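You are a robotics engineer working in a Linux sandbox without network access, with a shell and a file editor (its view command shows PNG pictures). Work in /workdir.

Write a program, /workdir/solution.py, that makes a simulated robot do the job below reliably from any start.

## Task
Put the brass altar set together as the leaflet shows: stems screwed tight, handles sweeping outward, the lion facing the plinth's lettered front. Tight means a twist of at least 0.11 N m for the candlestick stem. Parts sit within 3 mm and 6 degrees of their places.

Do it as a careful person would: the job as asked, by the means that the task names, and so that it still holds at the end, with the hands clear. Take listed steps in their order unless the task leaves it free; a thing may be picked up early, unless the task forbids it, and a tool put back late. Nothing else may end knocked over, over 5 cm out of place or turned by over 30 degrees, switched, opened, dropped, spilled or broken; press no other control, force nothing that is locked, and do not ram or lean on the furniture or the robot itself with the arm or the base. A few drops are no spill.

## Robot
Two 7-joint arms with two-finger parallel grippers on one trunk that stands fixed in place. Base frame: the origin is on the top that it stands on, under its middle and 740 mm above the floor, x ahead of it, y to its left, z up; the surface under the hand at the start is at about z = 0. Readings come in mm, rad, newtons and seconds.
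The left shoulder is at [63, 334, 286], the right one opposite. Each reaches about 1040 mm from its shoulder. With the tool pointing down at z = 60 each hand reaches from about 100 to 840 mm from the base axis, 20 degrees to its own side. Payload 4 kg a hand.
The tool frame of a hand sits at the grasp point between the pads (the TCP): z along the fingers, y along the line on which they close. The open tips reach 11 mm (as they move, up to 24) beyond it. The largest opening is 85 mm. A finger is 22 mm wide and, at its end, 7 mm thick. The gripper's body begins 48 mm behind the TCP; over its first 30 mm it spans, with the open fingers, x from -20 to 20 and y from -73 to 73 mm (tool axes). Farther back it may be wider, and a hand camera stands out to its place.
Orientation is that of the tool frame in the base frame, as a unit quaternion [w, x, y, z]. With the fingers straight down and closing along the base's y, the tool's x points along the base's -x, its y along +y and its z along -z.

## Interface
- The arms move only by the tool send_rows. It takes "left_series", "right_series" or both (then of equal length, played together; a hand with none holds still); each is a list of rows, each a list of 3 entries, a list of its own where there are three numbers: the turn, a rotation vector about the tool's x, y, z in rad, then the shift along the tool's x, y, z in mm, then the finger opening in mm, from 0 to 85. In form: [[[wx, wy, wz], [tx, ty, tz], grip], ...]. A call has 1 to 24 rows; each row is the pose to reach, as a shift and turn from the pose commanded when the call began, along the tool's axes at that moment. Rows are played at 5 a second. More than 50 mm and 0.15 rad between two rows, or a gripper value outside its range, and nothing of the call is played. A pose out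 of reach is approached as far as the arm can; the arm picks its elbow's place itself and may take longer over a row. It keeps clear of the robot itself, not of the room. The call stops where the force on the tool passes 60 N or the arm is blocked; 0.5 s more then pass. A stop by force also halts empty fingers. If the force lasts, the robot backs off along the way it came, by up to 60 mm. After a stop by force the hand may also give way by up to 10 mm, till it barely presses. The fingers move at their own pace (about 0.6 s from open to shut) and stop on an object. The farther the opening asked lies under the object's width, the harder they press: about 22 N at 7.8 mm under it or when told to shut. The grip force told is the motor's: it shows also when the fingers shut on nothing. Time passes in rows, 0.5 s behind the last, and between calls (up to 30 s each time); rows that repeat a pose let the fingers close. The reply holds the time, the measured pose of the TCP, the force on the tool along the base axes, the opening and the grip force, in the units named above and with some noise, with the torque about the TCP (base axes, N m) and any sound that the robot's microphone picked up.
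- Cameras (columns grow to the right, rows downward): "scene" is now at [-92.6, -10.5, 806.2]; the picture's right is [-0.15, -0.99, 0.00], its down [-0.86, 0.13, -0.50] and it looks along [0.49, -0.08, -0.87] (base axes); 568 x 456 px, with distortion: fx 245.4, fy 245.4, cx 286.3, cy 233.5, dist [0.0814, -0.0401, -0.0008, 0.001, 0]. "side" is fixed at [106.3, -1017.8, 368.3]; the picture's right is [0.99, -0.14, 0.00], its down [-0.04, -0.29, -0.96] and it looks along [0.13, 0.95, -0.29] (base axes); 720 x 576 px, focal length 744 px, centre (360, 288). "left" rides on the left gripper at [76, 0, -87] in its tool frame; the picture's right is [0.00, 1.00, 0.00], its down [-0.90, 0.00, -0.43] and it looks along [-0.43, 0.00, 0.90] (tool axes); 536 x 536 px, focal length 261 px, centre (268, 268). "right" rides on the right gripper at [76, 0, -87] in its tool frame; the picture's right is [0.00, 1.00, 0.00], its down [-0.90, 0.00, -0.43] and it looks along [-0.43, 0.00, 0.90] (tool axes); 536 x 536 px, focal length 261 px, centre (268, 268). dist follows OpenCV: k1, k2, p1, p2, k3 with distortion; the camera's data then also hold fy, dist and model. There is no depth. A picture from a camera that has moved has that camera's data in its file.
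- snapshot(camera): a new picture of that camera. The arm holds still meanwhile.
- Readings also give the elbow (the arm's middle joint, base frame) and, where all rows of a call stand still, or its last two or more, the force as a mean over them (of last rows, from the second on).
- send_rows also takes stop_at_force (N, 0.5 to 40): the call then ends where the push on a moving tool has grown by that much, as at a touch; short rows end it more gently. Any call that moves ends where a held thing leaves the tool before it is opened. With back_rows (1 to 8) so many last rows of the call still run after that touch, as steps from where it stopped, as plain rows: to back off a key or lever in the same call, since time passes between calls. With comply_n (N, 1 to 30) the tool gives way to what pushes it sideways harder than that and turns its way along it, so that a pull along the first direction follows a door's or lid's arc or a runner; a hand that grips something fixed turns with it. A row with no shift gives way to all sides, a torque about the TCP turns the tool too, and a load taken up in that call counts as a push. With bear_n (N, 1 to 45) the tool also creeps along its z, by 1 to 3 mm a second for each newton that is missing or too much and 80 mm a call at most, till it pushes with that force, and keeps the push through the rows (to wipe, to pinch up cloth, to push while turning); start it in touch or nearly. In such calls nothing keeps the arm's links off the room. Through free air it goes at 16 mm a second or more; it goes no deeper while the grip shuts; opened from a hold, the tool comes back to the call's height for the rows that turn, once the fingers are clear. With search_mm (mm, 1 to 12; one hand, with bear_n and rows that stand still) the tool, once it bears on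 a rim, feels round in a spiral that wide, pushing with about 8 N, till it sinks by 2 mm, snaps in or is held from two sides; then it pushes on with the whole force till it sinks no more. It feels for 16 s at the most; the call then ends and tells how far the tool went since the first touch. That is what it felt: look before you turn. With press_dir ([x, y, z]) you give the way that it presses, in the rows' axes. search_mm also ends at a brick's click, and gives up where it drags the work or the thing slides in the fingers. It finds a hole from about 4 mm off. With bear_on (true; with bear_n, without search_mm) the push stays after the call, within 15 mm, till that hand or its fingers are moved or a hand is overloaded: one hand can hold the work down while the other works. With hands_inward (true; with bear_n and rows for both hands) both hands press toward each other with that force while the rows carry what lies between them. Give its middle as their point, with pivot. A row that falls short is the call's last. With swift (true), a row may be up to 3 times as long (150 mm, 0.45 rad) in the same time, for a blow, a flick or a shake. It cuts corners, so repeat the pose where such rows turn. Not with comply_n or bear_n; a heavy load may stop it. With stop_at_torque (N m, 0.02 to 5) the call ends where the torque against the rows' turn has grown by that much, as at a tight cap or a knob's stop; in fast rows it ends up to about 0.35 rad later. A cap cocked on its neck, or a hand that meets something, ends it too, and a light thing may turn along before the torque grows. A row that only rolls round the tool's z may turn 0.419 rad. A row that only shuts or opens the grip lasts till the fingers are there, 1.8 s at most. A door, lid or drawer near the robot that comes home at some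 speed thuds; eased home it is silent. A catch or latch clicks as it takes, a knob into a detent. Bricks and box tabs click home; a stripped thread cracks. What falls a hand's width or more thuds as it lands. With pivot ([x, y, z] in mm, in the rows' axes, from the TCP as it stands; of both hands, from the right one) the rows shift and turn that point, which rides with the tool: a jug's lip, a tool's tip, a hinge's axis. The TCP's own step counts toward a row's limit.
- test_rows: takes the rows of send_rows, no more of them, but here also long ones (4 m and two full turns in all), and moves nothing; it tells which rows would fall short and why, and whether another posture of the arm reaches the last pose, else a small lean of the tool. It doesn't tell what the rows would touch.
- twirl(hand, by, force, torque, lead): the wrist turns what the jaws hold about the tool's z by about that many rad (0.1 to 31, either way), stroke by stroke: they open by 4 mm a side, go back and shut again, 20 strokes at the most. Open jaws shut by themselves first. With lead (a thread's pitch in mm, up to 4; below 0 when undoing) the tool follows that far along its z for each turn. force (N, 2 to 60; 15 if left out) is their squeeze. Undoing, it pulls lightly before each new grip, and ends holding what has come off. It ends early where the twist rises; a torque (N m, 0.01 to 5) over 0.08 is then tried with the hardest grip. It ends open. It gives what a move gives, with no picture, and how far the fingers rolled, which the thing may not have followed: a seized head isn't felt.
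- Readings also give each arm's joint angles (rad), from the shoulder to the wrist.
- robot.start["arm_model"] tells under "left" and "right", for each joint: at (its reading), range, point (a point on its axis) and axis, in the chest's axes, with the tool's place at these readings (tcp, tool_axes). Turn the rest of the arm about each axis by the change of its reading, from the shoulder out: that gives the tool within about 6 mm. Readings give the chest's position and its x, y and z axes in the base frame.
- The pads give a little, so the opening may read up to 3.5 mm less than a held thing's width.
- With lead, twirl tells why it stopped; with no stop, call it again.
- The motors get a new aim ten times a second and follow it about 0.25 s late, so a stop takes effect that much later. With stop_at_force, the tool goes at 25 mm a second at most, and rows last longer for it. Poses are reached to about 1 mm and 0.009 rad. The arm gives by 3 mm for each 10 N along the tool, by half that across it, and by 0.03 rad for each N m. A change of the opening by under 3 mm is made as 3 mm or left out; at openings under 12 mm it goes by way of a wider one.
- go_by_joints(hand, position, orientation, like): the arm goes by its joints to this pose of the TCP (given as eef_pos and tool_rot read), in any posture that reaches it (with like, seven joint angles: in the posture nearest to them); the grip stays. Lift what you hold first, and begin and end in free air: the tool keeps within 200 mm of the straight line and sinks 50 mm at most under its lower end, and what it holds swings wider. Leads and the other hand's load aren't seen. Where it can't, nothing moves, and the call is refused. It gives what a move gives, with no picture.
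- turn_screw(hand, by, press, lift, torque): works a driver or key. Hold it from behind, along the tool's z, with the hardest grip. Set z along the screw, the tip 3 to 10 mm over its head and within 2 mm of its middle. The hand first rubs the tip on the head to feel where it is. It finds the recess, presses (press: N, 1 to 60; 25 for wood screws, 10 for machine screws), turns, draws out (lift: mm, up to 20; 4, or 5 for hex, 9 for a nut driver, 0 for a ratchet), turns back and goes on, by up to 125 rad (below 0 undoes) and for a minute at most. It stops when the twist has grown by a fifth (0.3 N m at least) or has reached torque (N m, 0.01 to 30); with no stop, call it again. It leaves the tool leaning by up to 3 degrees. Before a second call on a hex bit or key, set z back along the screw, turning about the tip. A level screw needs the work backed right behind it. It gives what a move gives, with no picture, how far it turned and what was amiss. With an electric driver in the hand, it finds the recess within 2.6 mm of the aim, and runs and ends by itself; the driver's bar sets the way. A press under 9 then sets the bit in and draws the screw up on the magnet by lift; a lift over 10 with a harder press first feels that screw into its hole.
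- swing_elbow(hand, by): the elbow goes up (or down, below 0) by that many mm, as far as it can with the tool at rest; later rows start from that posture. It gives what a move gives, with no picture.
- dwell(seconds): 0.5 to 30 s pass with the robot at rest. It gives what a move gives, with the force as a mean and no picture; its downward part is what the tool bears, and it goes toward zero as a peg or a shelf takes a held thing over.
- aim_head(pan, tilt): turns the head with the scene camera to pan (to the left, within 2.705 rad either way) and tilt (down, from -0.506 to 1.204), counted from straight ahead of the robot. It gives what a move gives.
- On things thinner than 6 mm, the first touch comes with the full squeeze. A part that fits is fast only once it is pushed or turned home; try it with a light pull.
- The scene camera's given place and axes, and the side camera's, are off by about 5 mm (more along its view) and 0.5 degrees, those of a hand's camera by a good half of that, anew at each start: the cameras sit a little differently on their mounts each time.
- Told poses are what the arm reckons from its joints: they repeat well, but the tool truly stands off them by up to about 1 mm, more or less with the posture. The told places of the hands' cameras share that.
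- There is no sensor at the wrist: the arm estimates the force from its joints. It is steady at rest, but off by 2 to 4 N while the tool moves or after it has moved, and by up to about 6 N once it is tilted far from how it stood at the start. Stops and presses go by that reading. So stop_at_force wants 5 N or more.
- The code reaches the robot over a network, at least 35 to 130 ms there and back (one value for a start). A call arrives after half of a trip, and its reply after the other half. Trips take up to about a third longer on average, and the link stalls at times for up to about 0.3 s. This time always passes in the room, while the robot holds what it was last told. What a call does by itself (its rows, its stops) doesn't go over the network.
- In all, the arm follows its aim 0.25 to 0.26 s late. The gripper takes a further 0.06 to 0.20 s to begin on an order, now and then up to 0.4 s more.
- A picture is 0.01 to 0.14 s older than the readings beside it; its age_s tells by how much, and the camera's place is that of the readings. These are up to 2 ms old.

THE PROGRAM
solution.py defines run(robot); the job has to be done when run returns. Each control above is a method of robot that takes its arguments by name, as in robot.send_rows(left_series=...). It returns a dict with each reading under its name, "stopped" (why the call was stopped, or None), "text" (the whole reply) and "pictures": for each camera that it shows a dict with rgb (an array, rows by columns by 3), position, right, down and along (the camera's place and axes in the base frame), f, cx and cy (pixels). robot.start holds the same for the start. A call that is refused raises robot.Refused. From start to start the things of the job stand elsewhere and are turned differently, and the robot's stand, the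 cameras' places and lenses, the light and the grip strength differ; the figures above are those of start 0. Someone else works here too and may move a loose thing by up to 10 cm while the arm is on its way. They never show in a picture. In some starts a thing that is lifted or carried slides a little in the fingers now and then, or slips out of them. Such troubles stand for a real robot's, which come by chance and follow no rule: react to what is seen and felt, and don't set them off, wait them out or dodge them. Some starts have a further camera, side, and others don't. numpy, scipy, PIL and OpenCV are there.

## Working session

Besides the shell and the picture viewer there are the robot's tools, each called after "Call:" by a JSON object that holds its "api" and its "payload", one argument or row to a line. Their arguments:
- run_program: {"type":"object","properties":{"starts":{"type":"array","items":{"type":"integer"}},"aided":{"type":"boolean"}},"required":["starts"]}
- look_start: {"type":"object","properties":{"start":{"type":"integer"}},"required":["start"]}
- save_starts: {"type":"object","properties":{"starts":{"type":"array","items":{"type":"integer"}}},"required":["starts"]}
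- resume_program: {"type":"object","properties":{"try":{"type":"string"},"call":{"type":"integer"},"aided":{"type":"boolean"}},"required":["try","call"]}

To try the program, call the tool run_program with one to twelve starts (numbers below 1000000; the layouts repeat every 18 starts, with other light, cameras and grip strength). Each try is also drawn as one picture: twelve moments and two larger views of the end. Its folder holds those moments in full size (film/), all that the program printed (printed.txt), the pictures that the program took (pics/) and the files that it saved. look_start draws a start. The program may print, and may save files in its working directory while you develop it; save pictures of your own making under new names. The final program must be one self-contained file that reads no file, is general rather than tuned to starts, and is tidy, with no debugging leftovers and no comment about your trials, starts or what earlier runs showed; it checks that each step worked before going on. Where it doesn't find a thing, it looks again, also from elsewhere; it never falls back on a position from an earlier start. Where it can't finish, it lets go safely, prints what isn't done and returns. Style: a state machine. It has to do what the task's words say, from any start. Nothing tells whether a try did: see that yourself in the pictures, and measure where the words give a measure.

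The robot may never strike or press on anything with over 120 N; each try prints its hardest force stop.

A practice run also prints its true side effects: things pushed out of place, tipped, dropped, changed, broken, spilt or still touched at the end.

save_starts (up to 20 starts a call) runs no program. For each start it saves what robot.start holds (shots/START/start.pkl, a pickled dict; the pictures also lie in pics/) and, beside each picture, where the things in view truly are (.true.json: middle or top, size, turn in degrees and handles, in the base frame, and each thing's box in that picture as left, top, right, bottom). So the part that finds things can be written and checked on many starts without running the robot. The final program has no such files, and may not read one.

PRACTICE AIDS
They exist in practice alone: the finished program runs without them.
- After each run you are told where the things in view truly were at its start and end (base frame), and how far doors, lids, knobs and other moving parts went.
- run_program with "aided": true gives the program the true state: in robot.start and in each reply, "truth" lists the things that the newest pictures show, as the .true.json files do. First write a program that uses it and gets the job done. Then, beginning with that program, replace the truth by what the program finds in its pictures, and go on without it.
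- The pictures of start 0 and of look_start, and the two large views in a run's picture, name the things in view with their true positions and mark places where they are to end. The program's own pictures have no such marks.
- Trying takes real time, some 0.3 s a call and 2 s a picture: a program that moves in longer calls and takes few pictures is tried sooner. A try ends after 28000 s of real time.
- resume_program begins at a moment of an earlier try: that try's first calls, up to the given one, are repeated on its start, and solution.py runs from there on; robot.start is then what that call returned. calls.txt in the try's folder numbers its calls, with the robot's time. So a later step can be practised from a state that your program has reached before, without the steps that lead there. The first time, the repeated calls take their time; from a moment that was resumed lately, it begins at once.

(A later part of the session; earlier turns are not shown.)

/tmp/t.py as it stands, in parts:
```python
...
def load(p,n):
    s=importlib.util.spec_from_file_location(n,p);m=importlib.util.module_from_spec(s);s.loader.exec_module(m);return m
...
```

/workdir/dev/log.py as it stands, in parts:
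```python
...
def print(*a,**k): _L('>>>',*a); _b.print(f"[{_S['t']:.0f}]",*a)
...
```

Call:
{"api": "run_program", "payload": {
  "starts": [91,92,93,94,95,96,97,98,99,100,101,102],
  "aided": false
}}

```text
start 91: the program ran to its end; ended at 1714 s after 861 calls; force stops 0; side effects: none; picture: runs/047_start91/film.png
truly, at the start (base frame, mm): altar plinth middle [368.0, 109.0, 31.0], turned -90.0 degrees; brass urn middle [369.0, -136.0, 51.0], turned -72.0 degrees; urn handle middle [300.0, -263.0, 45.0], turned -73.0 degrees; urn handle middle [319.0, -325.0, 45.0], turned -73.0 degrees; lion lid middle [263.0, -57.0, 32.0], turned -178.0 degrees; drip pan middle [201.0, 64.0, 7.0], turned 33.0 degrees; candle socket middle [267.0, 236.0, 16.0], turned 77.0 degrees; drip pan middle [273.0, 592.0, 7.0], turned -147.0 degrees; candle socket middle [272.0, 326.0, 16.0], turned -45.0 degrees; candlestick stem middle [274.0, 402.0, 14.0], turned -27.0 degrees; candlestick stem middle [386.0, -275.0, 45.0], turned -67.0 degrees; gift box leaflet middle [551.0, -280.0, 133.0], turned 90.0 degrees; altar set leaflet middle [576.0, 477.0, 133.0], turned -81.0 degrees; handle stand middle [310.0, -294.0, 10.0], turned -73.0 degrees; red gift box left lid wing middle [595.0, 6.0, 2.0], turned to 0.0 degrees (shut 90.0, open 0.0); red gift box right lid wing middle [595.0, 194.0, 2.0], turned to 0.0 degrees (shut 90.0, open 0.0)
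truly, at the end (base frame, mm): altar plinth middle [368.0, 109.0, 31.0], turned -90.0 degrees; brass urn middle [368.0, 110.0, 65.0], turned -89.0 degrees; urn handle middle [367.0, 166.0, 117.0], turned 91.0 degrees; urn handle middle [369.0, 54.0, 117.0], turned -90.0 degrees; lion lid middle [368.0, 110.0, 140.0], turned -90.0 degrees; drip pan middle [367.0, 0.0, 135.0], turned 16.0 degrees; candle socket middle [367.0, -1.0, 147.0], turned 119.0 degrees; drip pan middle [368.0, 219.0, 135.0], turned 150.0 degrees; candle socket middle [368.0, 219.0, 147.0], turned -26.0 degrees; candlestick stem middle [368.0, 219.0, 98.0], turned 69.0 degrees; candlestick stem middle [367.0, -1.0, 97.0], turned -65.0 degrees; pink banded bamboo tube middle [320.0, -775.0, 9.0], turned -90.0 degrees; teal banded bamboo tube middle [335.0, -679.0, 9.0], turned -90.0 degrees; orange banded bamboo tube middle [335.0, -727.0, 9.0], turned -90.0 degrees
truly, parts that move: red gift box left lid wing turns from 90 (shut) to 0 (open) degrees: 0 at the start, 0 to 0 on the way, 0 at the end; red gift box right lid wing turns from 90 (shut) to 0 (open) degrees: 0 at the start, 0 to 0 on the way, 0 at the end; red gift box lid flap turns from 90 (shut) to 0 (open) degrees: -0 at the start, -0 to -0 on the way, -0 at the end; red gift box right back ear turns from 90 (shut) to 0 (open) degrees: 0 at the start, 0 to 0 on the way, 0 at the end; red gift box lid turns from 90 (shut) to 0 (open) degrees: -0 at the start, -0 to -0 on the way, -0 at the end; red gift box back wall turns from 90 (shut) to 0 (open) degrees: -0 at the start, -0 to -0 on the way, -0 at the end; red gift box left back ear turns from 90 (shut) to 0 (open) degrees: 0 at the start, 0 to 0 on the way, 0 at the end
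carry: the right hand was stopped: stopped in row 3 (right hand): the held thing left the tool; the commanded pose is now the measured one
the handle seems to be out of place
the handle is in its seat, but not home
the lid seems to be out of place
the lid is in its seat, but not home
carry: the left hand was stopped: stopped in row 1 (left hand): the held thing left the tool; the commanded pose is now the measured one
the altar set is together

start 92: the program ran to its end; ended at 1107 s after 511 calls; force stops 0; side effects: none; picture: runs/047_start92/film.png
truly, at the start (base frame, mm): altar plinth middle [373.0, 111.0, 31.0], turned 96.0 degrees; brass urn middle [379.0, -145.0, 51.0], turned -70.0 degrees; urn handle middle [251.0, -95.0, 45.0], turned -76.0 degrees; urn handle middle [267.0, -157.0, 45.0], turned -76.0 degrees; lion lid middle [195.0, 60.0, 32.0], turned -110.0 degrees; drip pan middle [422.0, 388.0, 7.0], turned -176.0 degrees; candle socket middle [342.0, 302.0, 16.0], turned 22.0 degrees; drip pan middle [243.0, 540.0, 7.0], turned 173.0 degrees; candle socket middle [287.0, 463.0, 16.0], turned 166.0 degrees; candlestick stem middle [197.0, 287.0, 45.0], turned -74.0 degrees; candlestick stem middle [347.0, -264.0, 45.0], turned -72.0 degrees; altar set leaflet middle [577.0, 464.0, 133.0], turned -89.0 degrees; gift box leaflet middle [551.0, -280.0, 133.0], turned 90.0 degrees; red gift box left lid wing middle [595.0, 5.0, 2.0], turned to 0.0 degrees (shut 90.0, open 0.0); handle stand middle [259.0, -126.0, 10.0], turned -76.0 degrees; red gift box lid flap middle [530.0, 100.0, 2.0], turned to -0.0 degrees (shut 90.0, open 0.0)
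truly, at the end (base frame, mm): altar plinth middle [374.0, 111.0, 31.0], turned 96.0 degrees; brass urn middle [374.0, 110.0, 65.0], turned 95.0 degrees; urn handle middle [379.0, 55.0, 117.0], turned -84.0 degrees; urn handle middle [369.0, 166.0, 117.0], turned 94.0 degrees; lion lid middle [374.0, 111.0, 140.0], turned 94.0 degrees; drip pan middle [384.0, 2.0, 135.0], turned 114.0 degrees; candle socket middle [385.0, 1.0, 147.0], turned -49.0 degrees; drip pan middle [363.0, 219.0, 135.0], turned 119.0 degrees; candle socket middle [363.0, 220.0, 147.0], turned 124.0 degrees; candlestick stem middle [363.0, 220.0, 98.0], turned -104.0 degrees; candlestick stem middle [384.0, 1.0, 97.0], turned -16.0 degrees; pink banded bamboo tube middle [320.0, -775.0, 9.0], turned -90.0 degrees; teal banded bamboo tube middle [335.0, -679.0, 9.0], turned -90.0 degrees; orange banded bamboo tube middle [335.0, -727.0, 9.0], turned -90.0 degrees
truly, parts that move: red gift box left lid wing turns from 90 (shut) to 0 (open) degrees: 0 at the start, 0 to 0 on the way, 0 at the end; red gift box lid flap turns from 90 (shut) to 0 (open) degrees: -0 at the start, -0 to -0 on the way, -0 at the end; red gift box right lid wing turns from 90 (shut) to 0 (open) degrees: 0 at the start, 0 to 0 on the way, 0 at the end; red gift box right back ear turns from 90 (shut) to 0 (open) degrees: 0 at the start, 0 to 0 on the way, 0 at the end; red gift box lid turns from 90 (shut) to 0 (open) degrees: -0 at the start, -0 to -0 on the way, -0 at the end; red gift box left back ear turns from 90 (shut) to 0 (open) degrees: 0 at the start, 0 to 0 on the way, 0 at the end; red gift box back wall turns from 90 (shut) to 0 (open) degrees: -0 at the start, -0 to -0 on the way, -0 at the end
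the altar set is together

start 93: the program ran to its end; ended at 1402 s after 619 calls; force stops 0; side effects: none; picture: runs/047_start93/film.png
truly, at the start (base frame, mm): altar plinth middle [310.0, -50.0, 31.0], turned -90.0 degrees; brass urn middle [325.0, -300.0, 51.0], turned -70.0 degrees; urn handle middle [199.0, -373.0, 45.0], turned -84.0 degrees; urn handle middle [206.0, -438.0, 45.0], turned -84.0 degrees; lion lid middle [188.0, -173.0, 32.0], turned -25.0 degrees; drip pan middle [342.0, 191.0, 7.0], turned -105.0 degrees; candle socket middle [194.0, -99.0, 16.0], turned -128.0 degrees; drip pan middle [192.0, 161.0, 7.0], turned 99.0 degrees; candle socket middle [231.0, 375.0, 16.0], turned 111.0 degrees; candlestick stem middle [108.0, 202.0, 14.0], turned 123.0 degrees; candlestick stem middle [316.0, -410.0, 45.0], turned -79.0 degrees; gift box leaflet middle [501.0, -430.0, 133.0], turned 90.0 degrees; red gift box lid flap middle [480.0, -50.0, 2.0], turned to -0.0 degrees (shut 90.0, open 0.0); red gift box lid middle [547.0, -50.0, 2.0], turned to -0.0 degrees (shut 90.0, open 0.0); red gift box right lid wing middle [545.0, 44.0, 2.0], turned to 0.0 degrees (shut 90.0, open 0.0); red gift box left lid wing middle [545.0, -144.0, 2.0], turned to 0.0 degrees (shut 90.0, open 0.0)
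truly, at the end (base frame, mm): altar plinth middle [309.0, -50.0, 31.0], turned -90.0 degrees; brass urn middle [309.0, -50.0, 65.0], turned -90.0 degrees; urn handle middle [309.0, 6.0, 117.0], turned 90.0 degrees; urn handle middle [309.0, -106.0, 117.0], turned -90.0 degrees; lion lid middle [308.0, -50.0, 140.0], turned -90.0 degrees; drip pan middle [309.0, 60.0, 135.0], turned -105.0 degrees; candle socket middle [309.0, 60.0, 147.0], turned -144.0 degrees; drip pan middle [308.0, -160.0, 135.0], turned 84.0 degrees; candle socket middle [308.0, -160.0, 147.0], turned 34.0 degrees; candlestick stem middle [309.0, 60.0, 97.0], turned 147.0 degrees; candlestick stem middle [309.0, -160.0, 97.0], turned -4.0 degrees; teal banded bamboo tube middle [285.0, -829.0, 9.0], turned -90.0 degrees
truly, parts that move: red gift box lid flap turns from 90 (shut) to 0 (open) degrees: -0 at the start, -0 to -0 on the way, -0 at the end; red gift box lid turns from 90 (shut) to 0 (open) degrees: -0 at the start, -0 to -0 on the way, -0 at the end; red gift box right lid wing turns from 90 (shut) to 0 (open) degrees: 0 at the start, 0 to 0 on the way, 0 at the end; red gift box left lid wing turns from 90 (shut) to 0 (open) degrees: 0 at the start, 0 to 0 on the way, 0 at the end; red gift box back wall turns from 90 (shut) to 0 (open) degrees: -0 at the start, -0 to -0 on the way, -0 at the end; red gift box left back ear turns from 90 (shut) to 0 (open) degrees: 0 at the start, 0 to 0 on the way, 0 at the end; red gift box right back ear turns from 90 (shut) to 0 (open) degrees: 0 at the start, 0 to 0 on the way, 0 at the end
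approach: the urn is not where it was
the altar set is together

start 94: the program ran to its end; ended at 1681 s after 839 calls; force stops 0; side effects: none; picture: runs/047_start94/film.png
truly, at the start (base frame, mm): altar plinth middle [349.0, -58.0, 31.0], turned -96.0 degrees; brass urn middle [185.0, -140.0, 51.0], turned -180.0 degrees; urn handle middle [260.0, -339.0, 45.0], turned -110.0 degrees; urn handle middle [238.0, -400.0, 45.0], turned -110.0 degrees; lion lid middle [296.0, -512.0, 32.0], turned 37.0 degrees; drip pan middle [390.0, 183.0, 7.0], turned -68.0 degrees; candle socket middle [482.0, 61.0, 16.0], turned 22.0 degrees; drip pan middle [135.0, 22.0, 7.0], turned 81.0 degrees; candle socket middle [327.0, 216.0, 16.0], turned 178.0 degrees; candlestick stem middle [203.0, 124.0, 14.0], turned 55.0 degrees; candlestick stem middle [355.0, -316.0, 45.0], turned -58.0 degrees; gift box leaflet middle [551.0, -430.0, 133.0], turned 90.0 degrees; red gift box lid flap middle [530.0, -50.0, 2.0], turned to -0.0 degrees (shut 90.0, open 0.0); red gift box lid middle [597.0, -50.0, 2.0], turned to -0.0 degrees (shut 90.0, open 0.0); red gift box right lid wing middle [595.0, 44.0, 2.0], turned to 0.0 degrees (shut 90.0, open 0.0); red gift box left lid wing middle [595.0, -145.0, 2.0], turned to 0.0 degrees (shut 90.0, open 0.0)
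truly, at the end (base frame, mm): altar plinth middle [349.0, -58.0, 31.0], turned -96.0 degrees; brass urn middle [348.0, -58.0, 65.0], turned -96.0 degrees; urn handle middle [354.0, -2.0, 117.0], turned 82.0 degrees; urn handle middle [343.0, -113.0, 117.0], turned -96.0 degrees; lion lid middle [348.0, -58.0, 140.0], turned -97.0 degrees; drip pan middle [360.0, 51.0, 135.0], turned -105.0 degrees; candle socket middle [360.0, 51.0, 147.0], turned 52.0 degrees; drip pan middle [337.0, -167.0, 135.0], turned 74.0 degrees; candle socket middle [337.0, -167.0, 147.0], turned 106.0 degrees; candlestick stem middle [360.0, 52.0, 97.0], turned 28.0 degrees; candlestick stem middle [337.0, -167.0, 97.0], turned 4.0 degrees
truly, parts that move: red gift box lid flap turns from 90 (shut) to 0 (open) degrees: -0 at the start, -0 to -0 on the way, -0 at the end; red gift box lid turns from 90 (shut) to 0 (open) degrees: -0 at the start, -0 to -0 on the way, -0 at the end; red gift box right lid wing turns from 90 (shut) to 0 (open) degrees: 0 at the start, 0 to 0 on the way, 0 at the end; red gift box left lid wing turns from 90 (shut) to 0 (open) degrees: 0 at the start, 0 to 0 on the way, 0 at the end; red gift box back wall turns from 90 (shut) to 0 (open) degrees: -0 at the start, -0 to -0 on the way, -0 at the end; red gift box right back ear turns from 90 (shut) to 0 (open) degrees: 0 at the start, 0 to 0 on the way, 0 at the end; red gift box left back ear turns from 90 (shut) to 0 (open) degrees: 0 at the start, 0 to 0 on the way, 0 at the end
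carry: the right hand was stopped: stopped in row 6 (right hand): the held thing left the tool; the commanded pose is now the measured one
the handle seems to be out of place
carry: the right hand was stopped: stopped in row 10 (right hand): the held thing left the tool; the commanded pose is now the measured one
carry: the handle can't be set down as it is held
the altar set is together

start 95: the program ran to its end; ended at 1232 s after 570 calls; force stops 0; side effects: none; picture: runs/047_start95/film.png
truly, at the start (base frame, mm): altar plinth middle [368.0, -60.0, 31.0], turned -90.0 degrees; brass urn middle [370.0, -311.0, 51.0], turned -70.0 degrees; urn handle middle [226.0, -347.0, 45.0], turned -90.0 degrees; urn handle middle [226.0, -412.0, 45.0], turned -90.0 degrees; lion lid middle [135.0, -60.0, 32.0], turned 94.0 degrees; drip pan middle [318.0, 151.0, 7.0], turned 16.0 degrees; candle socket middle [266.0, -7.0, 16.0], turned 108.0 degrees; drip pan middle [168.0, 19.0, 7.0], turned -160.0 degrees; candle socket middle [140.0, 276.0, 16.0], turned -62.0 degrees; candlestick stem middle [353.0, 228.0, 14.0], turned -176.0 degrees; candlestick stem middle [363.0, -427.0, 45.0], turned -104.0 degrees; gift box leaflet middle [551.0, -430.0, 133.0], turned 90.0 degrees; red gift box right lid wing middle [595.0, 44.0, 2.0], turned to 0.0 degrees (shut 90.0, open 0.0); red gift box lid flap middle [530.0, -50.0, 2.0], turned to -0.0 degrees (shut 90.0, open 0.0); red gift box lid middle [597.0, -50.0, 2.0], turned to -0.0 degrees (shut 90.0, open 0.0); red gift box right back ear middle [670.0, 57.0, 2.0], turned to 0.0 degrees (shut 90.0, open 0.0)
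truly, at the end (base frame, mm): altar plinth middle [368.0, -60.0, 31.0], turned -90.0 degrees; brass urn middle [368.0, -60.0, 65.0], turned -90.0 degrees; urn handle middle [368.0, -4.0, 117.0], turned 89.0 degrees; urn handle middle [367.0, -116.0, 117.0], turned -91.0 degrees; lion lid middle [367.0, -60.0, 140.0], turned -90.0 degrees; drip pan middle [367.0, -170.0, 135.0], turned 15.0 degrees; candle socket middle [369.0, 50.0, 147.0], turned -159.0 degrees; drip pan middle [369.0, 49.0, 135.0], turned -175.0 degrees; candle socket middle [367.0, -170.0, 147.0], turned 61.0 degrees; candlestick stem middle [369.0, 50.0, 97.0], turned -163.0 degrees; candlestick stem middle [367.0, -170.0, 97.0], turned -55.0 degrees
truly, parts that move: red gift box right lid wing turns from 90 (shut) to 0 (open) degrees: 0 at the start, 0 to 0 on the way, 0 at the end; red gift box lid flap turns from 90 (shut) to 0 (open) degrees: -0 at the start, -0 to -0 on the way, -0 at the end; red gift box lid turns from 90 (shut) to 0 (open) degrees: -0 at the start, -0 to -0 on the way, -0 at the end; red gift box right back ear turns from 90 (shut) to 0 (open) degrees: 0 at the start, 0 to 0 on the way, 0 at the end; red gift box back wall turns from 90 (shut) to 0 (open) degrees: -0 at the start, -0 to -0 on the way, -0 at the end; red gift box left lid wing turns from 90 (shut) to 0 (open) degrees: 0 at the start, 0 to 0 on the way, 0 at the end; red gift box left back ear turns from 90 (shut) to 0 (open) degrees: 0 at the start, 0 to 0 on the way, 0 at the end
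the altar set is together

start 96: the program ran to its end; ended at 1540 s after 711 calls; force stops 0; side effects: none; picture: runs/047_start96/film.png
truly, at the start (base frame, mm): altar plinth middle [319.0, -10.0, 31.0], turned 6.0 degrees; brass urn middle [320.0, -200.0, 51.0], turned -81.0 degrees; urn handle middle [164.0, -335.0, 45.0], turned -85.0 degrees; urn handle middle [169.0, -400.0, 45.0], turned -85.0 degrees; lion lid middle [266.0, -509.0, 32.0], turned -46.0 degrees; drip pan middle [314.0, 152.0, 7.0], turned -13.0 degrees; candle socket middle [288.0, 352.0, 16.0], turned 71.0 degrees; drip pan middle [178.0, 159.0, 7.0], turned -36.0 degrees; candle socket middle [438.0, 127.0, 16.0], turned -75.0 degrees; candlestick stem middle [351.0, 270.0, 14.0], turned -115.0 degrees; candlestick stem middle [319.0, -367.0, 14.0], turned -128.0 degrees; gift box leaflet middle [551.0, -380.0, 133.0], turned 90.0 degrees; red gift box lid flap middle [530.0, 0.0, 2.0], turned to -0.0 degrees (shut 90.0, open 0.0); red gift box lid middle [597.0, 0.0, 2.0], turned to -0.0 degrees (shut 90.0, open 0.0); red gift box right lid wing middle [595.0, 94.0, 2.0], turned to 0.0 degrees (shut 90.0, open 0.0); red gift box left lid wing middle [595.0, -95.0, 2.0], turned to 0.0 degrees (shut 90.0, open 0.0)
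truly, at the end (base frame, mm): altar plinth middle [319.0, -11.0, 31.0], turned 6.0 degrees; brass urn middle [319.0, -11.0, 65.0], turned 6.0 degrees; urn handle middle [264.0, -17.0, 117.0], turned -174.0 degrees; urn handle middle [375.0, -5.0, 117.0], turned 6.0 degrees; lion lid middle [319.0, -11.0, 140.0], turned 7.0 degrees; drip pan middle [428.0, 0.0, 135.0], turned -38.0 degrees; candle socket middle [209.0, -22.0, 147.0], turned 21.0 degrees; drip pan middle [209.0, -22.0, 135.0], turned -60.0 degrees; candle socket middle [428.0, 1.0, 147.0], turned -129.0 degrees; candlestick stem middle [209.0, -22.0, 97.0], turned 179.0 degrees; candlestick stem middle [428.0, 1.0, 97.0], turned 119.0 degrees; teal banded bamboo tube middle [335.0, -779.0, 9.0], turned -90.0 degrees
truly, parts that move: red gift box lid flap turns from 90 (shut) to 0 (open) degrees: -0 at the start, -0 to -0 on the way, -0 at the end; red gift box lid turns from 90 (shut) to 0 (open) degrees: -0 at the start, -0 to -0 on the way, -0 at the end; red gift box right lid wing turns from 90 (shut) to 0 (open) degrees: 0 at the start, 0 to 0 on the way, 0 at the end; red gift box left lid wing turns from 90 (shut) to 0 (open) degrees: 0 at the start, 0 to 0 on the way, 0 at the end; red gift box back wall turns from 90 (shut) to 0 (open) degrees: -0 at the start, -0 to -0 on the way, -0 at the end; red gift box left back ear turns from 90 (shut) to 0 (open) degrees: 0 at the start, 0 to 0 on the way, 0 at the end; red gift box right back ear turns from 90 (shut) to 0 (open) degrees: 0 at the start, 0 to 0 on the way, 0 at the end
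the altar set is together

start 97: the program ran to its end; ended at 1603 s after 756 calls; force stops 0; side effects: none; picture: runs/047_start97/film.png
truly, at the start (base frame, mm): altar plinth middle [360.0, -50.0, 31.0], turned -90.0 degrees; brass urn middle [356.0, -304.0, 51.0], turned 96.0 degrees; urn handle middle [240.0, -412.0, 45.0], turned -92.0 degrees; urn handle middle [238.0, -477.0, 45.0], turned -92.0 degrees; lion lid middle [225.0, -131.0, 32.0], turned -35.0 degrees; drip pan middle [209.0, 326.0, 7.0], turned 164.0 degrees; candle socket middle [148.0, 97.0, 16.0], turned -87.0 degrees; drip pan middle [371.0, 210.0, 7.0], turned 77.0 degrees; candle socket middle [252.0, -1.0, 16.0], turned -140.0 degrees; candlestick stem middle [223.0, 113.0, 14.0], turned -91.0 degrees; candlestick stem middle [368.0, -424.0, 14.0], turned -137.0 degrees; red gift box lid flap middle [530.0, -50.0, 2.0], turned to -0.0 degrees (shut 90.0, open 0.0); gift box leaflet middle [551.0, -430.0, 133.0], turned 90.0 degrees; red gift box lid middle [597.0, -50.0, 2.0], turned to -0.0 degrees (shut 90.0, open 0.0); red gift box right lid wing middle [595.0, 44.0, 2.0], turned to 0.0 degrees (shut 90.0, open 0.0); xylophone leaflet middle [559.0, -870.0, 133.0], turned -90.0 degrees
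truly, at the end (base frame, mm): altar plinth middle [361.0, -50.0, 31.0], turned -90.0 degrees; brass urn middle [361.0, -51.0, 65.0], turned -90.0 degrees; urn handle middle [362.0, 5.0, 117.0], turned 90.0 degrees; urn handle middle [360.0, -107.0, 117.0], turned -91.0 degrees; lion lid middle [361.0, -51.0, 140.0], turned -90.0 degrees; drip pan middle [360.0, 59.0, 135.0], turned 165.0 degrees; candle socket middle [360.0, -160.0, 147.0], turned -123.0 degrees; drip pan middle [360.0, -160.0, 135.0], turned 76.0 degrees; candle socket middle [361.0, 60.0, 147.0], turned -68.0 degrees; candlestick stem middle [361.0, 60.0, 97.0], turned 77.0 degrees; candlestick stem middle [360.0, -160.0, 97.0], turned -100.0 degrees
truly, parts that move: red gift box lid flap turns from 90 (shut) to 0 (open) degrees: -0 at the start, -0 to -0 on the way, -0 at the end; red gift box lid turns from 90 (shut) to 0 (open) degrees: -0 at the start, -0 to -0 on the way, -0 at the end; red gift box right lid wing turns from 90 (shut) to 0 (open) degrees: 0 at the start, 0 to 0 on the way, 0 at the end; red gift box left lid wing turns from 90 (shut) to 0 (open) degrees: 0 at the start, 0 to 0 on the way, 0 at the end; red gift box back wall turns from 90 (shut) to 0 (open) degrees: -0 at the start, -0 to -0 on the way, -0 at the end; red gift box left back ear turns from 90 (shut) to 0 (open) degrees: 0 at the start, 0 to 0 on the way, 0 at the end; red gift box right back ear turns from 90 (shut) to 0 (open) degrees: 0 at the start, 0 to 0 on the way, 0 at the end
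grasp: the handle has slipped
approach: the handle is not where it was
the stem is in its seat, but not home
grasp: the stem has slipped
approach: the socket is not where it was
the altar set is together

start 98: the program ran to its end; ended at 1545 s after 737 calls; force stops 0; side effects: none; picture: runs/047_start98/film.png
truly, at the start (base frame, mm): altar plinth middle [379.0, -105.0, 31.0], turned 90.0 degrees; brass urn middle [153.0, -125.0, 51.0], turned -10.0 degrees; urn handle middle [230.0, -451.0, 45.0], turned -55.0 degrees; urn handle middle [267.0, -505.0, 45.0], turned -55.0 degrees; lion lid middle [485.0, -224.0, 32.0], turned -88.0 degrees; drip pan middle [268.0, -43.0, 7.0], turned 77.0 degrees; candle socket middle [310.0, 350.0, 16.0], turned 172.0 degrees; drip pan middle [245.0, 47.0, 7.0], turned 161.0 degrees; candle socket middle [336.0, 261.0, 16.0], turned -151.0 degrees; candlestick stem middle [277.0, 175.0, 14.0], turned -149.0 degrees; candlestick stem middle [366.0, -404.0, 14.0], turned 178.0 degrees; red gift box right lid wing middle [595.0, -6.0, 2.0], turned to 0.0 degrees (shut 90.0, open 0.0); altar set leaflet middle [538.0, 279.0, 133.0], turned -89.0 degrees; red gift box right back ear middle [670.0, 7.0, 2.0], turned to 0.0 degrees (shut 90.0, open 0.0); red gift box lid flap middle [530.0, -100.0, 2.0], turned to -0.0 degrees (shut 90.0, open 0.0); red gift box lid middle [597.0, -100.0, 2.0], turned to -0.0 degrees (shut 90.0, open 0.0)
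truly, at the end (base frame, mm): altar plinth middle [379.0, -105.0, 31.0], turned 90.0 degrees; brass urn middle [379.0, -105.0, 65.0], turned 91.0 degrees; urn handle middle [380.0, -161.0, 117.0], turned -90.0 degrees; urn handle middle [379.0, -49.0, 117.0], turned 90.0 degrees; lion lid middle [379.0, -105.0, 140.0], turned 91.0 degrees; drip pan middle [379.0, 5.0, 135.0], turned 91.0 degrees; candle socket middle [379.0, 5.0, 147.0], turned 100.0 degrees; drip pan middle [380.0, -215.0, 135.0], turned 163.0 degrees; candle socket middle [379.0, -215.0, 147.0], turned 153.0 degrees; candlestick stem middle [379.0, 5.0, 97.0], turned 66.0 degrees; candlestick stem middle [380.0, -215.0, 97.0], turned -136.0 degrees
truly, parts that move: red gift box right lid wing turns from 90 (shut) to 0 (open) degrees: 0 at the start, 0 to 0 on the way, 0 at the end; red gift box right back ear turns from 90 (shut) to 0 (open) degrees: 0 at the start, 0 to 0 on the way, 0 at the end; red gift box lid flap turns from 90 (shut) to 0 (open) degrees: -0 at the start, -0 to -0 on the way, -0 at the end; red gift box lid turns from 90 (shut) to 0 (open) degrees: -0 at the start, -0 to -0 on the way, -0 at the end; red gift box left lid wing turns from 90 (shut) to 0 (open) degrees: 0 at the start, 0 to 0 on the way, 0 at the end; red gift box back wall turns from 90 (shut) to 0 (open) degrees: -0 at the start, -0 to -0 on the way, -0 at the end; red gift box left back ear turns from 90 (shut) to 0 (open) degrees: 0 at the start, 0 to 0 on the way, 0 at the end
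approach: the pan is not where it was
the altar set is together

start 99: the program ran to its end; ended at 1753 s after 872 calls; force stops 0; side effects: none; picture: runs/047_start99/film.png
truly, at the start (base frame, mm): altar plinth middle [351.0, -11.0, 31.0], turned -91.0 degrees; brass urn middle [360.0, -262.0, 51.0], turned 77.0 degrees; urn handle middle [187.0, -339.0, 45.0], turned -63.0 degrees; urn handle middle [216.0, -397.0, 45.0], turned -63.0 degrees; lion lid middle [181.0, 12.0, 32.0], turned -110.0 degrees; drip pan middle [484.0, 112.0, 7.0], turned 180.0 degrees; candle socket middle [191.0, 273.0, 16.0], turned -62.0 degrees; drip pan middle [205.0, 99.0, 7.0], turned 107.0 degrees; candle socket middle [210.0, 379.0, 16.0], turned -96.0 degrees; candlestick stem middle [320.0, 241.0, 14.0], turned -89.0 degrees; candlestick stem middle [367.0, -405.0, 14.0], turned 114.0 degrees; altar set leaflet middle [587.0, 370.0, 133.0], turned -92.0 degrees; red gift box right lid wing middle [595.0, 94.0, 2.0], turned to 0.0 degrees (shut 90.0, open 0.0); red gift box right back ear middle [670.0, 107.0, 2.0], turned to 0.0 degrees (shut 90.0, open 0.0); red gift box lid flap middle [530.0, 0.0, 2.0], turned to -0.0 degrees (shut 90.0, open 0.0); red gift box lid middle [597.0, 0.0, 2.0], turned to -0.0 degrees (shut 90.0, open 0.0)
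truly, at the end (base frame, mm): altar plinth middle [351.0, -11.0, 31.0], turned -91.0 degrees; brass urn middle [351.0, -11.0, 65.0], turned -91.0 degrees; urn handle middle [351.0, -67.0, 117.0], turned -91.0 degrees; urn handle middle [352.0, 45.0, 117.0], turned 89.0 degrees; lion lid middle [352.0, -12.0, 140.0], turned -91.0 degrees; drip pan middle [353.0, 99.0, 135.0], turned -171.0 degrees; candle socket middle [349.0, -121.0, 147.0], turned -101.0 degrees; drip pan middle [349.0, -122.0, 135.0], turned 91.0 degrees; candle socket middle [353.0, 99.0, 147.0], turned -99.0 degrees; candlestick stem middle [353.0, 99.0, 97.0], turned 155.0 degrees; candlestick stem middle [349.0, -121.0, 97.0], turned -27.0 degrees
truly, parts that move: red gift box right lid wing turns from 90 (shut) to 0 (open) degrees: 0 at the start, 0 to 0 on the way, 0 at the end; red gift box right back ear turns from 90 (shut) to 0 (open) degrees: 0 at the start, 0 to 0 on the way, 0 at the end; red gift box lid flap turns from 90 (shut) to 0 (open) degrees: -0 at the start, -0 to -0 on the way, -0 at the end; red gift box lid turns from 90 (shut) to 0 (open) degrees: -0 at the start, -0 to -0 on the way, -0 at the end; red gift box left lid wing turns from 90 (shut) to 0 (open) degrees: 0 at the start, 0 to 0 on the way, 0 at the end; red gift box back wall turns from 90 (shut) to 0 (open) degrees: -0 at the start, -0 to -0 on the way, -0 at the end; red gift box left back ear turns from 90 (shut) to 0 (open) degrees: 0 at the start, 0 to 0 on the way, 0 at the end
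carry: the right hand was stopped: stopped in row 9 (right hand): the held thing left the tool; the commanded pose is now the measured one
carry: the right hand was stopped: stopped in row 3 (right hand): the held thing left the tool; the commanded pose is now the measured one
align: the handle has slipped
carry: the right hand was stopped: stopped in row 10 (right hand): the held thing left the tool; the commanded pose is now the measured one
approach: the handle is not where it was
the altar set is together

start 100: the program ran to its end; ended at 1354 s after 599 calls; force stops 0; side effects: none; picture: runs/047_start100/film.png
truly, at the start (base frame, mm): altar plinth middle [360.0, -100.0, 31.0], turned -90.0 degrees; brass urn middle [375.0, -563.0, 51.0], turned -3.0 degrees; urn handle middle [219.0, -363.0, 45.0], turned -106.0 degrees; urn handle middle [201.0, -426.0, 45.0], turned -106.0 degrees; lion lid middle [196.0, -82.0, 32.0], turned -21.0 degrees; drip pan middle [320.0, 112.0, 7.0], turned -37.0 degrees; candle socket middle [462.0, -70.0, 16.0], turned -174.0 degrees; drip pan middle [288.0, 366.0, 7.0], turned -157.0 degrees; candle socket middle [156.0, 264.0, 16.0], turned -115.0 degrees; candlestick stem middle [198.0, 52.0, 14.0], turned -124.0 degrees; candlestick stem middle [311.0, -336.0, 14.0], turned 128.0 degrees; gift box leaflet middle [551.0, -480.0, 133.0], turned 90.0 degrees; red gift box right lid wing middle [595.0, -6.0, 2.0], turned to 0.0 degrees (shut 90.0, open 0.0); red gift box right back ear middle [670.0, 7.0, 2.0], turned to 0.0 degrees (shut 90.0, open 0.0); red gift box lid flap middle [530.0, -100.0, 2.0], turned to -0.0 degrees (shut 90.0, open 0.0); red gift box lid middle [597.0, -100.0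, 2.0], turned to -0.0 degrees (shut 90.0, open 0.0)
truly, at the end (base frame, mm): altar plinth middle [359.0, -100.0, 31.0], turned -90.0 degrees; brass urn middle [360.0, -101.0, 65.0], turned -91.0 degrees; urn handle middle [360.0, -45.0, 117.0], turned 89.0 degrees; urn handle middle [359.0, -157.0, 117.0], turned -90.0 degrees; lion lid middle [360.0, -101.0, 140.0], turned -90.0 degrees; drip pan middle [359.0, -211.0, 135.0], turned -38.0 degrees; candle socket middle [360.0, 9.0, 147.0], turned -113.0 degrees; drip pan middle [360.0, 9.0, 135.0], turned -158.0 degrees; candle socket middle [359.0, -210.0, 147.0], turned 6.0 degrees; candlestick stem middle [359.0, -210.0, 97.0], turned -161.0 degrees; candlestick stem middle [360.0, 10.0, 97.0], turned -11.0 degrees
truly, parts that move: red gift box right lid wing turns from 90 (shut) to 0 (open) degrees: 0 at the start, 0 to 0 on the way, 0 at the end; red gift box right back ear turns from 90 (shut) to 0 (open) degrees: 0 at the start, 0 to 0 on the way, 0 at the end; red gift box lid flap turns from 90 (shut) to 0 (open) degrees: -0 at the start, -0 to -0 on the way, -0 at the end; red gift box lid turns from 90 (shut) to 0 (open) degrees: -0 at the start, -0 to -0 on the way, -0 at the end; red gift box left lid wing turns from 90 (shut) to 0 (open) degrees: 0 at the start, 0 to 0 on the way, 0 at the end; red gift box left back ear turns from 90 (shut) to 0 (open) degrees: 0 at the start, 0 to 0 on the way, 0 at the end; red gift box back wall turns from 90 (shut) to 0 (open) degrees: -0 at the start, -0 to -0 on the way, -0 at the end
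the altar set is together

start 101: the program ran to its end; ended at 1376 s after 623 calls; force stops 0; side effects: none; picture: runs/047_start101/film.png
truly, at the start (base frame, mm): altar plinth middle [343.0, 206.0, 31.0], turned -85.0 degrees; brass urn middle [370.0, -36.0, 51.0], turned -76.0 degrees; urn handle middle [189.0, -1.0, 45.0], turned -127.0 degrees; urn handle middle [151.0, -53.0, 45.0], turned -127.0 degrees; lion lid middle [116.0, -160.0, 32.0], turned -60.0 degrees; drip pan middle [192.0, 150.0, 7.0], turned -110.0 degrees; candle socket middle [135.0, 266.0, 16.0], turned 172.0 degrees; drip pan middle [252.0, 524.0, 7.0], turned 143.0 degrees; candle socket middle [410.0, 428.0, 16.0], turned 142.0 degrees; candlestick stem middle [338.0, 476.0, 14.0], turned -76.0 degrees; candlestick stem middle [359.0, -197.0, 14.0], turned -162.0 degrees; altar set leaflet middle [576.0, 578.0, 133.0], turned -94.0 degrees; red gift box right lid wing middle [595.0, 294.0, 2.0], turned to 0.0 degrees (shut 90.0, open 0.0); gift box leaflet middle [551.0, -180.0, 133.0], turned 90.0 degrees; handle stand middle [170.0, -27.0, 10.0], turned -127.0 degrees; red gift box right back ear middle [670.0, 307.0, 2.0], turned to 0.0 degrees (shut 90.0, open 0.0)
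truly, at the end (base frame, mm): altar plinth middle [343.0, 206.0, 31.0], turned -86.0 degrees; brass urn middle [344.0, 206.0, 65.0], turned -86.0 degrees; urn handle middle [347.0, 151.0, 117.0], turned -86.0 degrees; urn handle middle [340.0, 262.0, 117.0], turned 94.0 degrees; lion lid middle [344.0, 206.0, 140.0], turned -86.0 degrees; drip pan middle [352.0, 97.0, 135.0], turned -121.0 degrees; candle socket middle [352.0, 96.0, 147.0], turned -18.0 degrees; drip pan middle [335.0, 316.0, 135.0], turned -107.0 degrees; candle socket middle [334.0, 316.0, 147.0], turned 128.0 degrees; candlestick stem middle [335.0, 316.0, 97.0], turned -126.0 degrees; candlestick stem middle [352.0, 97.0, 97.0], turned 158.0 degrees; pink banded bamboo tube middle [320.0, -675.0, 9.0], turned -90.0 degrees; red banded bamboo tube middle [335.0, -723.0, 9.0], turned -90.0 degrees; orange banded bamboo tube middle [335.0, -627.0, 9.0], turned -90.0 degrees
truly, parts that move: red gift box right lid wing turns from 90 (shut) to 0 (open) degrees: 0 at the start, 0 to 0 on the way, 0 at the end; red gift box right back ear turns from 90 (shut) to 0 (open) degrees: 0 at the start, 0 to 0 on the way, 0 at the end; red gift box left lid wing turns from 90 (shut) to 0 (open) degrees: 0 at the start, 0 to 0 on the way, 0 at the end; red gift box lid flap turns from 90 (shut) to 0 (open) degrees: -0 at the start, -0 to -0 on the way, -0 at the end; red gift box lid turns from 90 (shut) to 0 (open) degrees: -0 at the start, -0 to -0 on the way, -0 at the end; red gift box left back ear turns from 90 (shut) to 0 (open) degrees: 0 at the start, 0 to 0 on the way, 0 at the end; red gift box back wall turns from 90 (shut) to 0 (open) degrees: -0 at the start, -0 to -0 on the way, -0 at the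 end
approach: the handle is not where it was
the altar set is together

start 102: the program ran to its end; ended at 1254 s after 596 calls; force stops 0; side effects: none; picture: runs/047_start102/film.png
truly, at the start (base frame, mm): altar plinth middle [354.0, -198.0, 31.0], turned -90.0 degrees; brass urn middle [373.0, -464.0, 51.0], turned -72.0 degrees; urn handle middle [212.0, -535.0, 45.0], turned -71.0 degrees; urn handle middle [233.0, -596.0, 45.0], turned -71.0 degrees; lion lid middle [262.0, -400.0, 32.0], turned 172.0 degrees; drip pan middle [206.0, -241.0, 7.0], turned 92.0 degrees; candle socket middle [108.0, 44.0, 16.0], turned 80.0 degrees; drip pan middle [459.0, -113.0, 7.0], turned -18.0 degrees; candle socket middle [239.0, -65.0, 16.0], turned 8.0 degrees; candlestick stem middle [371.0, 57.0, 14.0], turned 36.0 degrees; candlestick stem middle [300.0, -596.0, 45.0], turned -93.0 degrees; handle stand middle [223.0, -566.0, 10.0], turned -71.0 degrees; teal banded bamboo tube middle [335.0, -979.0, 9.0], turned -90.0 degrees; red gift box lid flap middle [530.0, -200.0, 2.0], turned to -0.0 degrees (shut 90.0, open 0.0); red gift box right lid wing middle [595.0, -106.0, 2.0], turned to 0.0 degrees (shut 90.0, open 0.0); altar set leaflet middle [568.0, 177.0, 133.0], turned -92.0 degrees
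truly, at the end (base frame, mm): altar plinth middle [354.0, -198.0, 31.0], turned -90.0 degrees; brass urn middle [354.0, -198.0, 65.0], turned -90.0 degrees; urn handle middle [353.0, -142.0, 117.0], turned 91.0 degrees; urn handle middle [354.0, -254.0, 117.0], turned -90.0 degrees; lion lid middle [353.0, -198.0, 140.0], turned -89.0 degrees; drip pan middle [353.0, -88.0, 135.0], turned 106.0 degrees; candle socket middle [355.0, -308.0, 147.0], turned 7.0 degrees; drip pan middle [355.0, -309.0, 135.0], turned 14.0 degrees; candle socket middle [353.0, -89.0, 147.0], turned -55.0 degrees; candlestick stem middle [353.0, -88.0, 97.0], turned -160.0 degrees; candlestick stem middle [355.0, -308.0, 97.0], turned -72.0 degrees; handle stand middle [223.0, -566.0, 10.0], turned -71.0 degrees
truly, parts that move: red gift box lid flap turns from 90 (shut) to 0 (open) degrees: -0 at the start, -0 to -0 on the way, -0 at the end; red gift box right lid wing turns from 90 (shut) to 0 (open) degrees: 0 at the start, 0 to 0 on the way, 0 at the end; red gift box lid turns from 90 (shut) to 0 (open) degrees: -0 at the start, -0 to -0 on the way, -0 at the end; red gift box left lid wing turns from 90 (shut) to 0 (open) degrees: 0 at the start, 0 to 0 on the way, 0 at the end; red gift box back wall turns from 90 (shut) to 0 (open) degrees: -0 at the start, -0 to -0 on the way, -0 at the end; red gift box left back ear turns from 90 (shut) to 0 (open) degrees: 0 at the start, 0 to 0 on the way, 0 at the end; red gift box right back ear turns from 90 (shut) to 0 (open) degrees: 0 at the start, 0 to 0 on the way, 0 at the end; red gift box right side turns from 90 (shut) to 0 (open) degrees: -0 at the start, -0 to -0 on the way, -0 at the end
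approach: the handle is not where it was
the altar set is together
```

```bash
cd /workdir; ls runs/047_start91 runs/047_start91/film | head -40; grep -i "twirl" runs/047_start91/calls.txt | head; cat runs/047_start91/printed.txt | head -20
```

```text
runs/047_start91:
calls.txt
film
film.png
pics
printed.txt
solution.py

runs/047_start91/film:
00_0s.png
01_45s.png
02_83s.png
03_171s.png
04_243s.png
05_339s.png
06_471s.png
07_733s.png
08_1029s.png
09_1268s.png
10_1486s.png
11_1714s.png
304 609.3 s twirl
305 659.4 s twirl
385 874.3 s twirl
386 923.0 s twirl
carry: the right hand was stopped: stopped in row 3 (right hand): the held thing left the tool; the commanded pose is now the measured one
the handle seems to be out of place
the handle is in its seat, but not home
the lid seems to be out of place
the lid is in its seat, but not home
carry: the left hand was stopped: stopped in row 1 (left hand): the held thing left the tool; the commanded pose is now the measured one
the altar set is together
```

View /workdir/runs/047_start91/film.png

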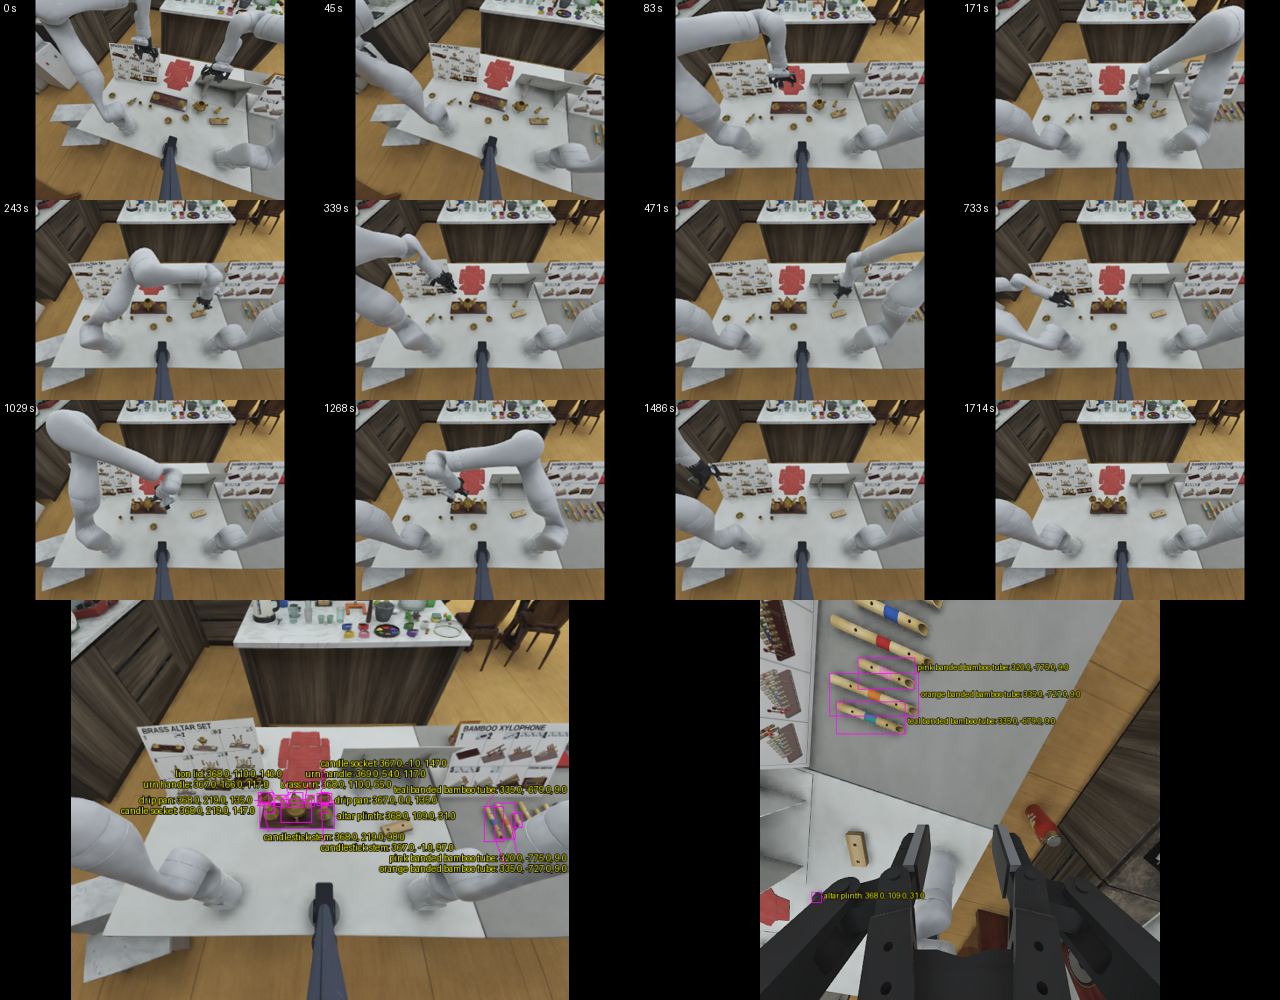

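```bash
cd /workdir; ls runs/047_start92/pics | tail -8; python3 - <<'EOF'
import glob,json,cv2,numpy as np
pl={91:(368,109,-90),92:(374,111,96),93:(309,-50,-90),94:(349,-58,-96),95:(368,-60,-90),96:(319,-11,6),97:(361,-50,-90),98:(379,-105,90),99:(351,-11,-91),100:(359,-100,-90),101:(343,206,-86),102:(354,-198,-90)}
tiles=[]
for s,(x,y,a) in pl.items():
    fs=sorted(glob.glob(f'runs/047_start{s}/pics/*.png'),key=lambda f:int(f.split('/')[-1].split('_')[0]))
    fs=[f for f in fs if 'left' in f or 'right' in f][-3:]
    front=np.array([np.sin(np.radians(a)),-np.cos(np.radians(a))])
    best=None
    for f in fs:
        j=json.load(open(f[:-4]+'.json'))
        if s==92 and best is None: print(j)
        p=np.array(j.get('position') or j.get('pos'))
        v=(p[:2]-(x,y))@front
        if best is None or v>best[0]: best=(v,f,j)
    _,f,j=best
    im=cv2.imread(f); d=np.array([x,y,80])-np.array(j['position'])
    u,v=268+261*d@j['right']/(d@j['along']),268+261*d@j['down']/(d@j['along'])
    im=cv2.getRectSubPix(im,(400,300),(float(u),float(v)))
    cv2.putText(im,str(s),(5,20),0,0.7,(0,0,255),2); tiles.append(im)
cv2.imwrite('v/ends047.png',np.vstack([np.hstack(tiles[i:i+4]) for i in range(0,12,4)]))
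EOF
```

```text
541_left.json
541_left.png
546_left.json
546_left.png
552_left.json
552_left.png
557_left.json
557_left.png
{'position': [373.0, 290.9, 299.9], 'right': [1.0, 0.0003, 0.0036], 'down': [-0.0026, -0.6272, 0.7788], 'along': [0.0025, -0.7788, -0.6273], 'f': 261.3, 'cx': 268.0, 'cy': 268.0, 'age_s': 0.05}
```

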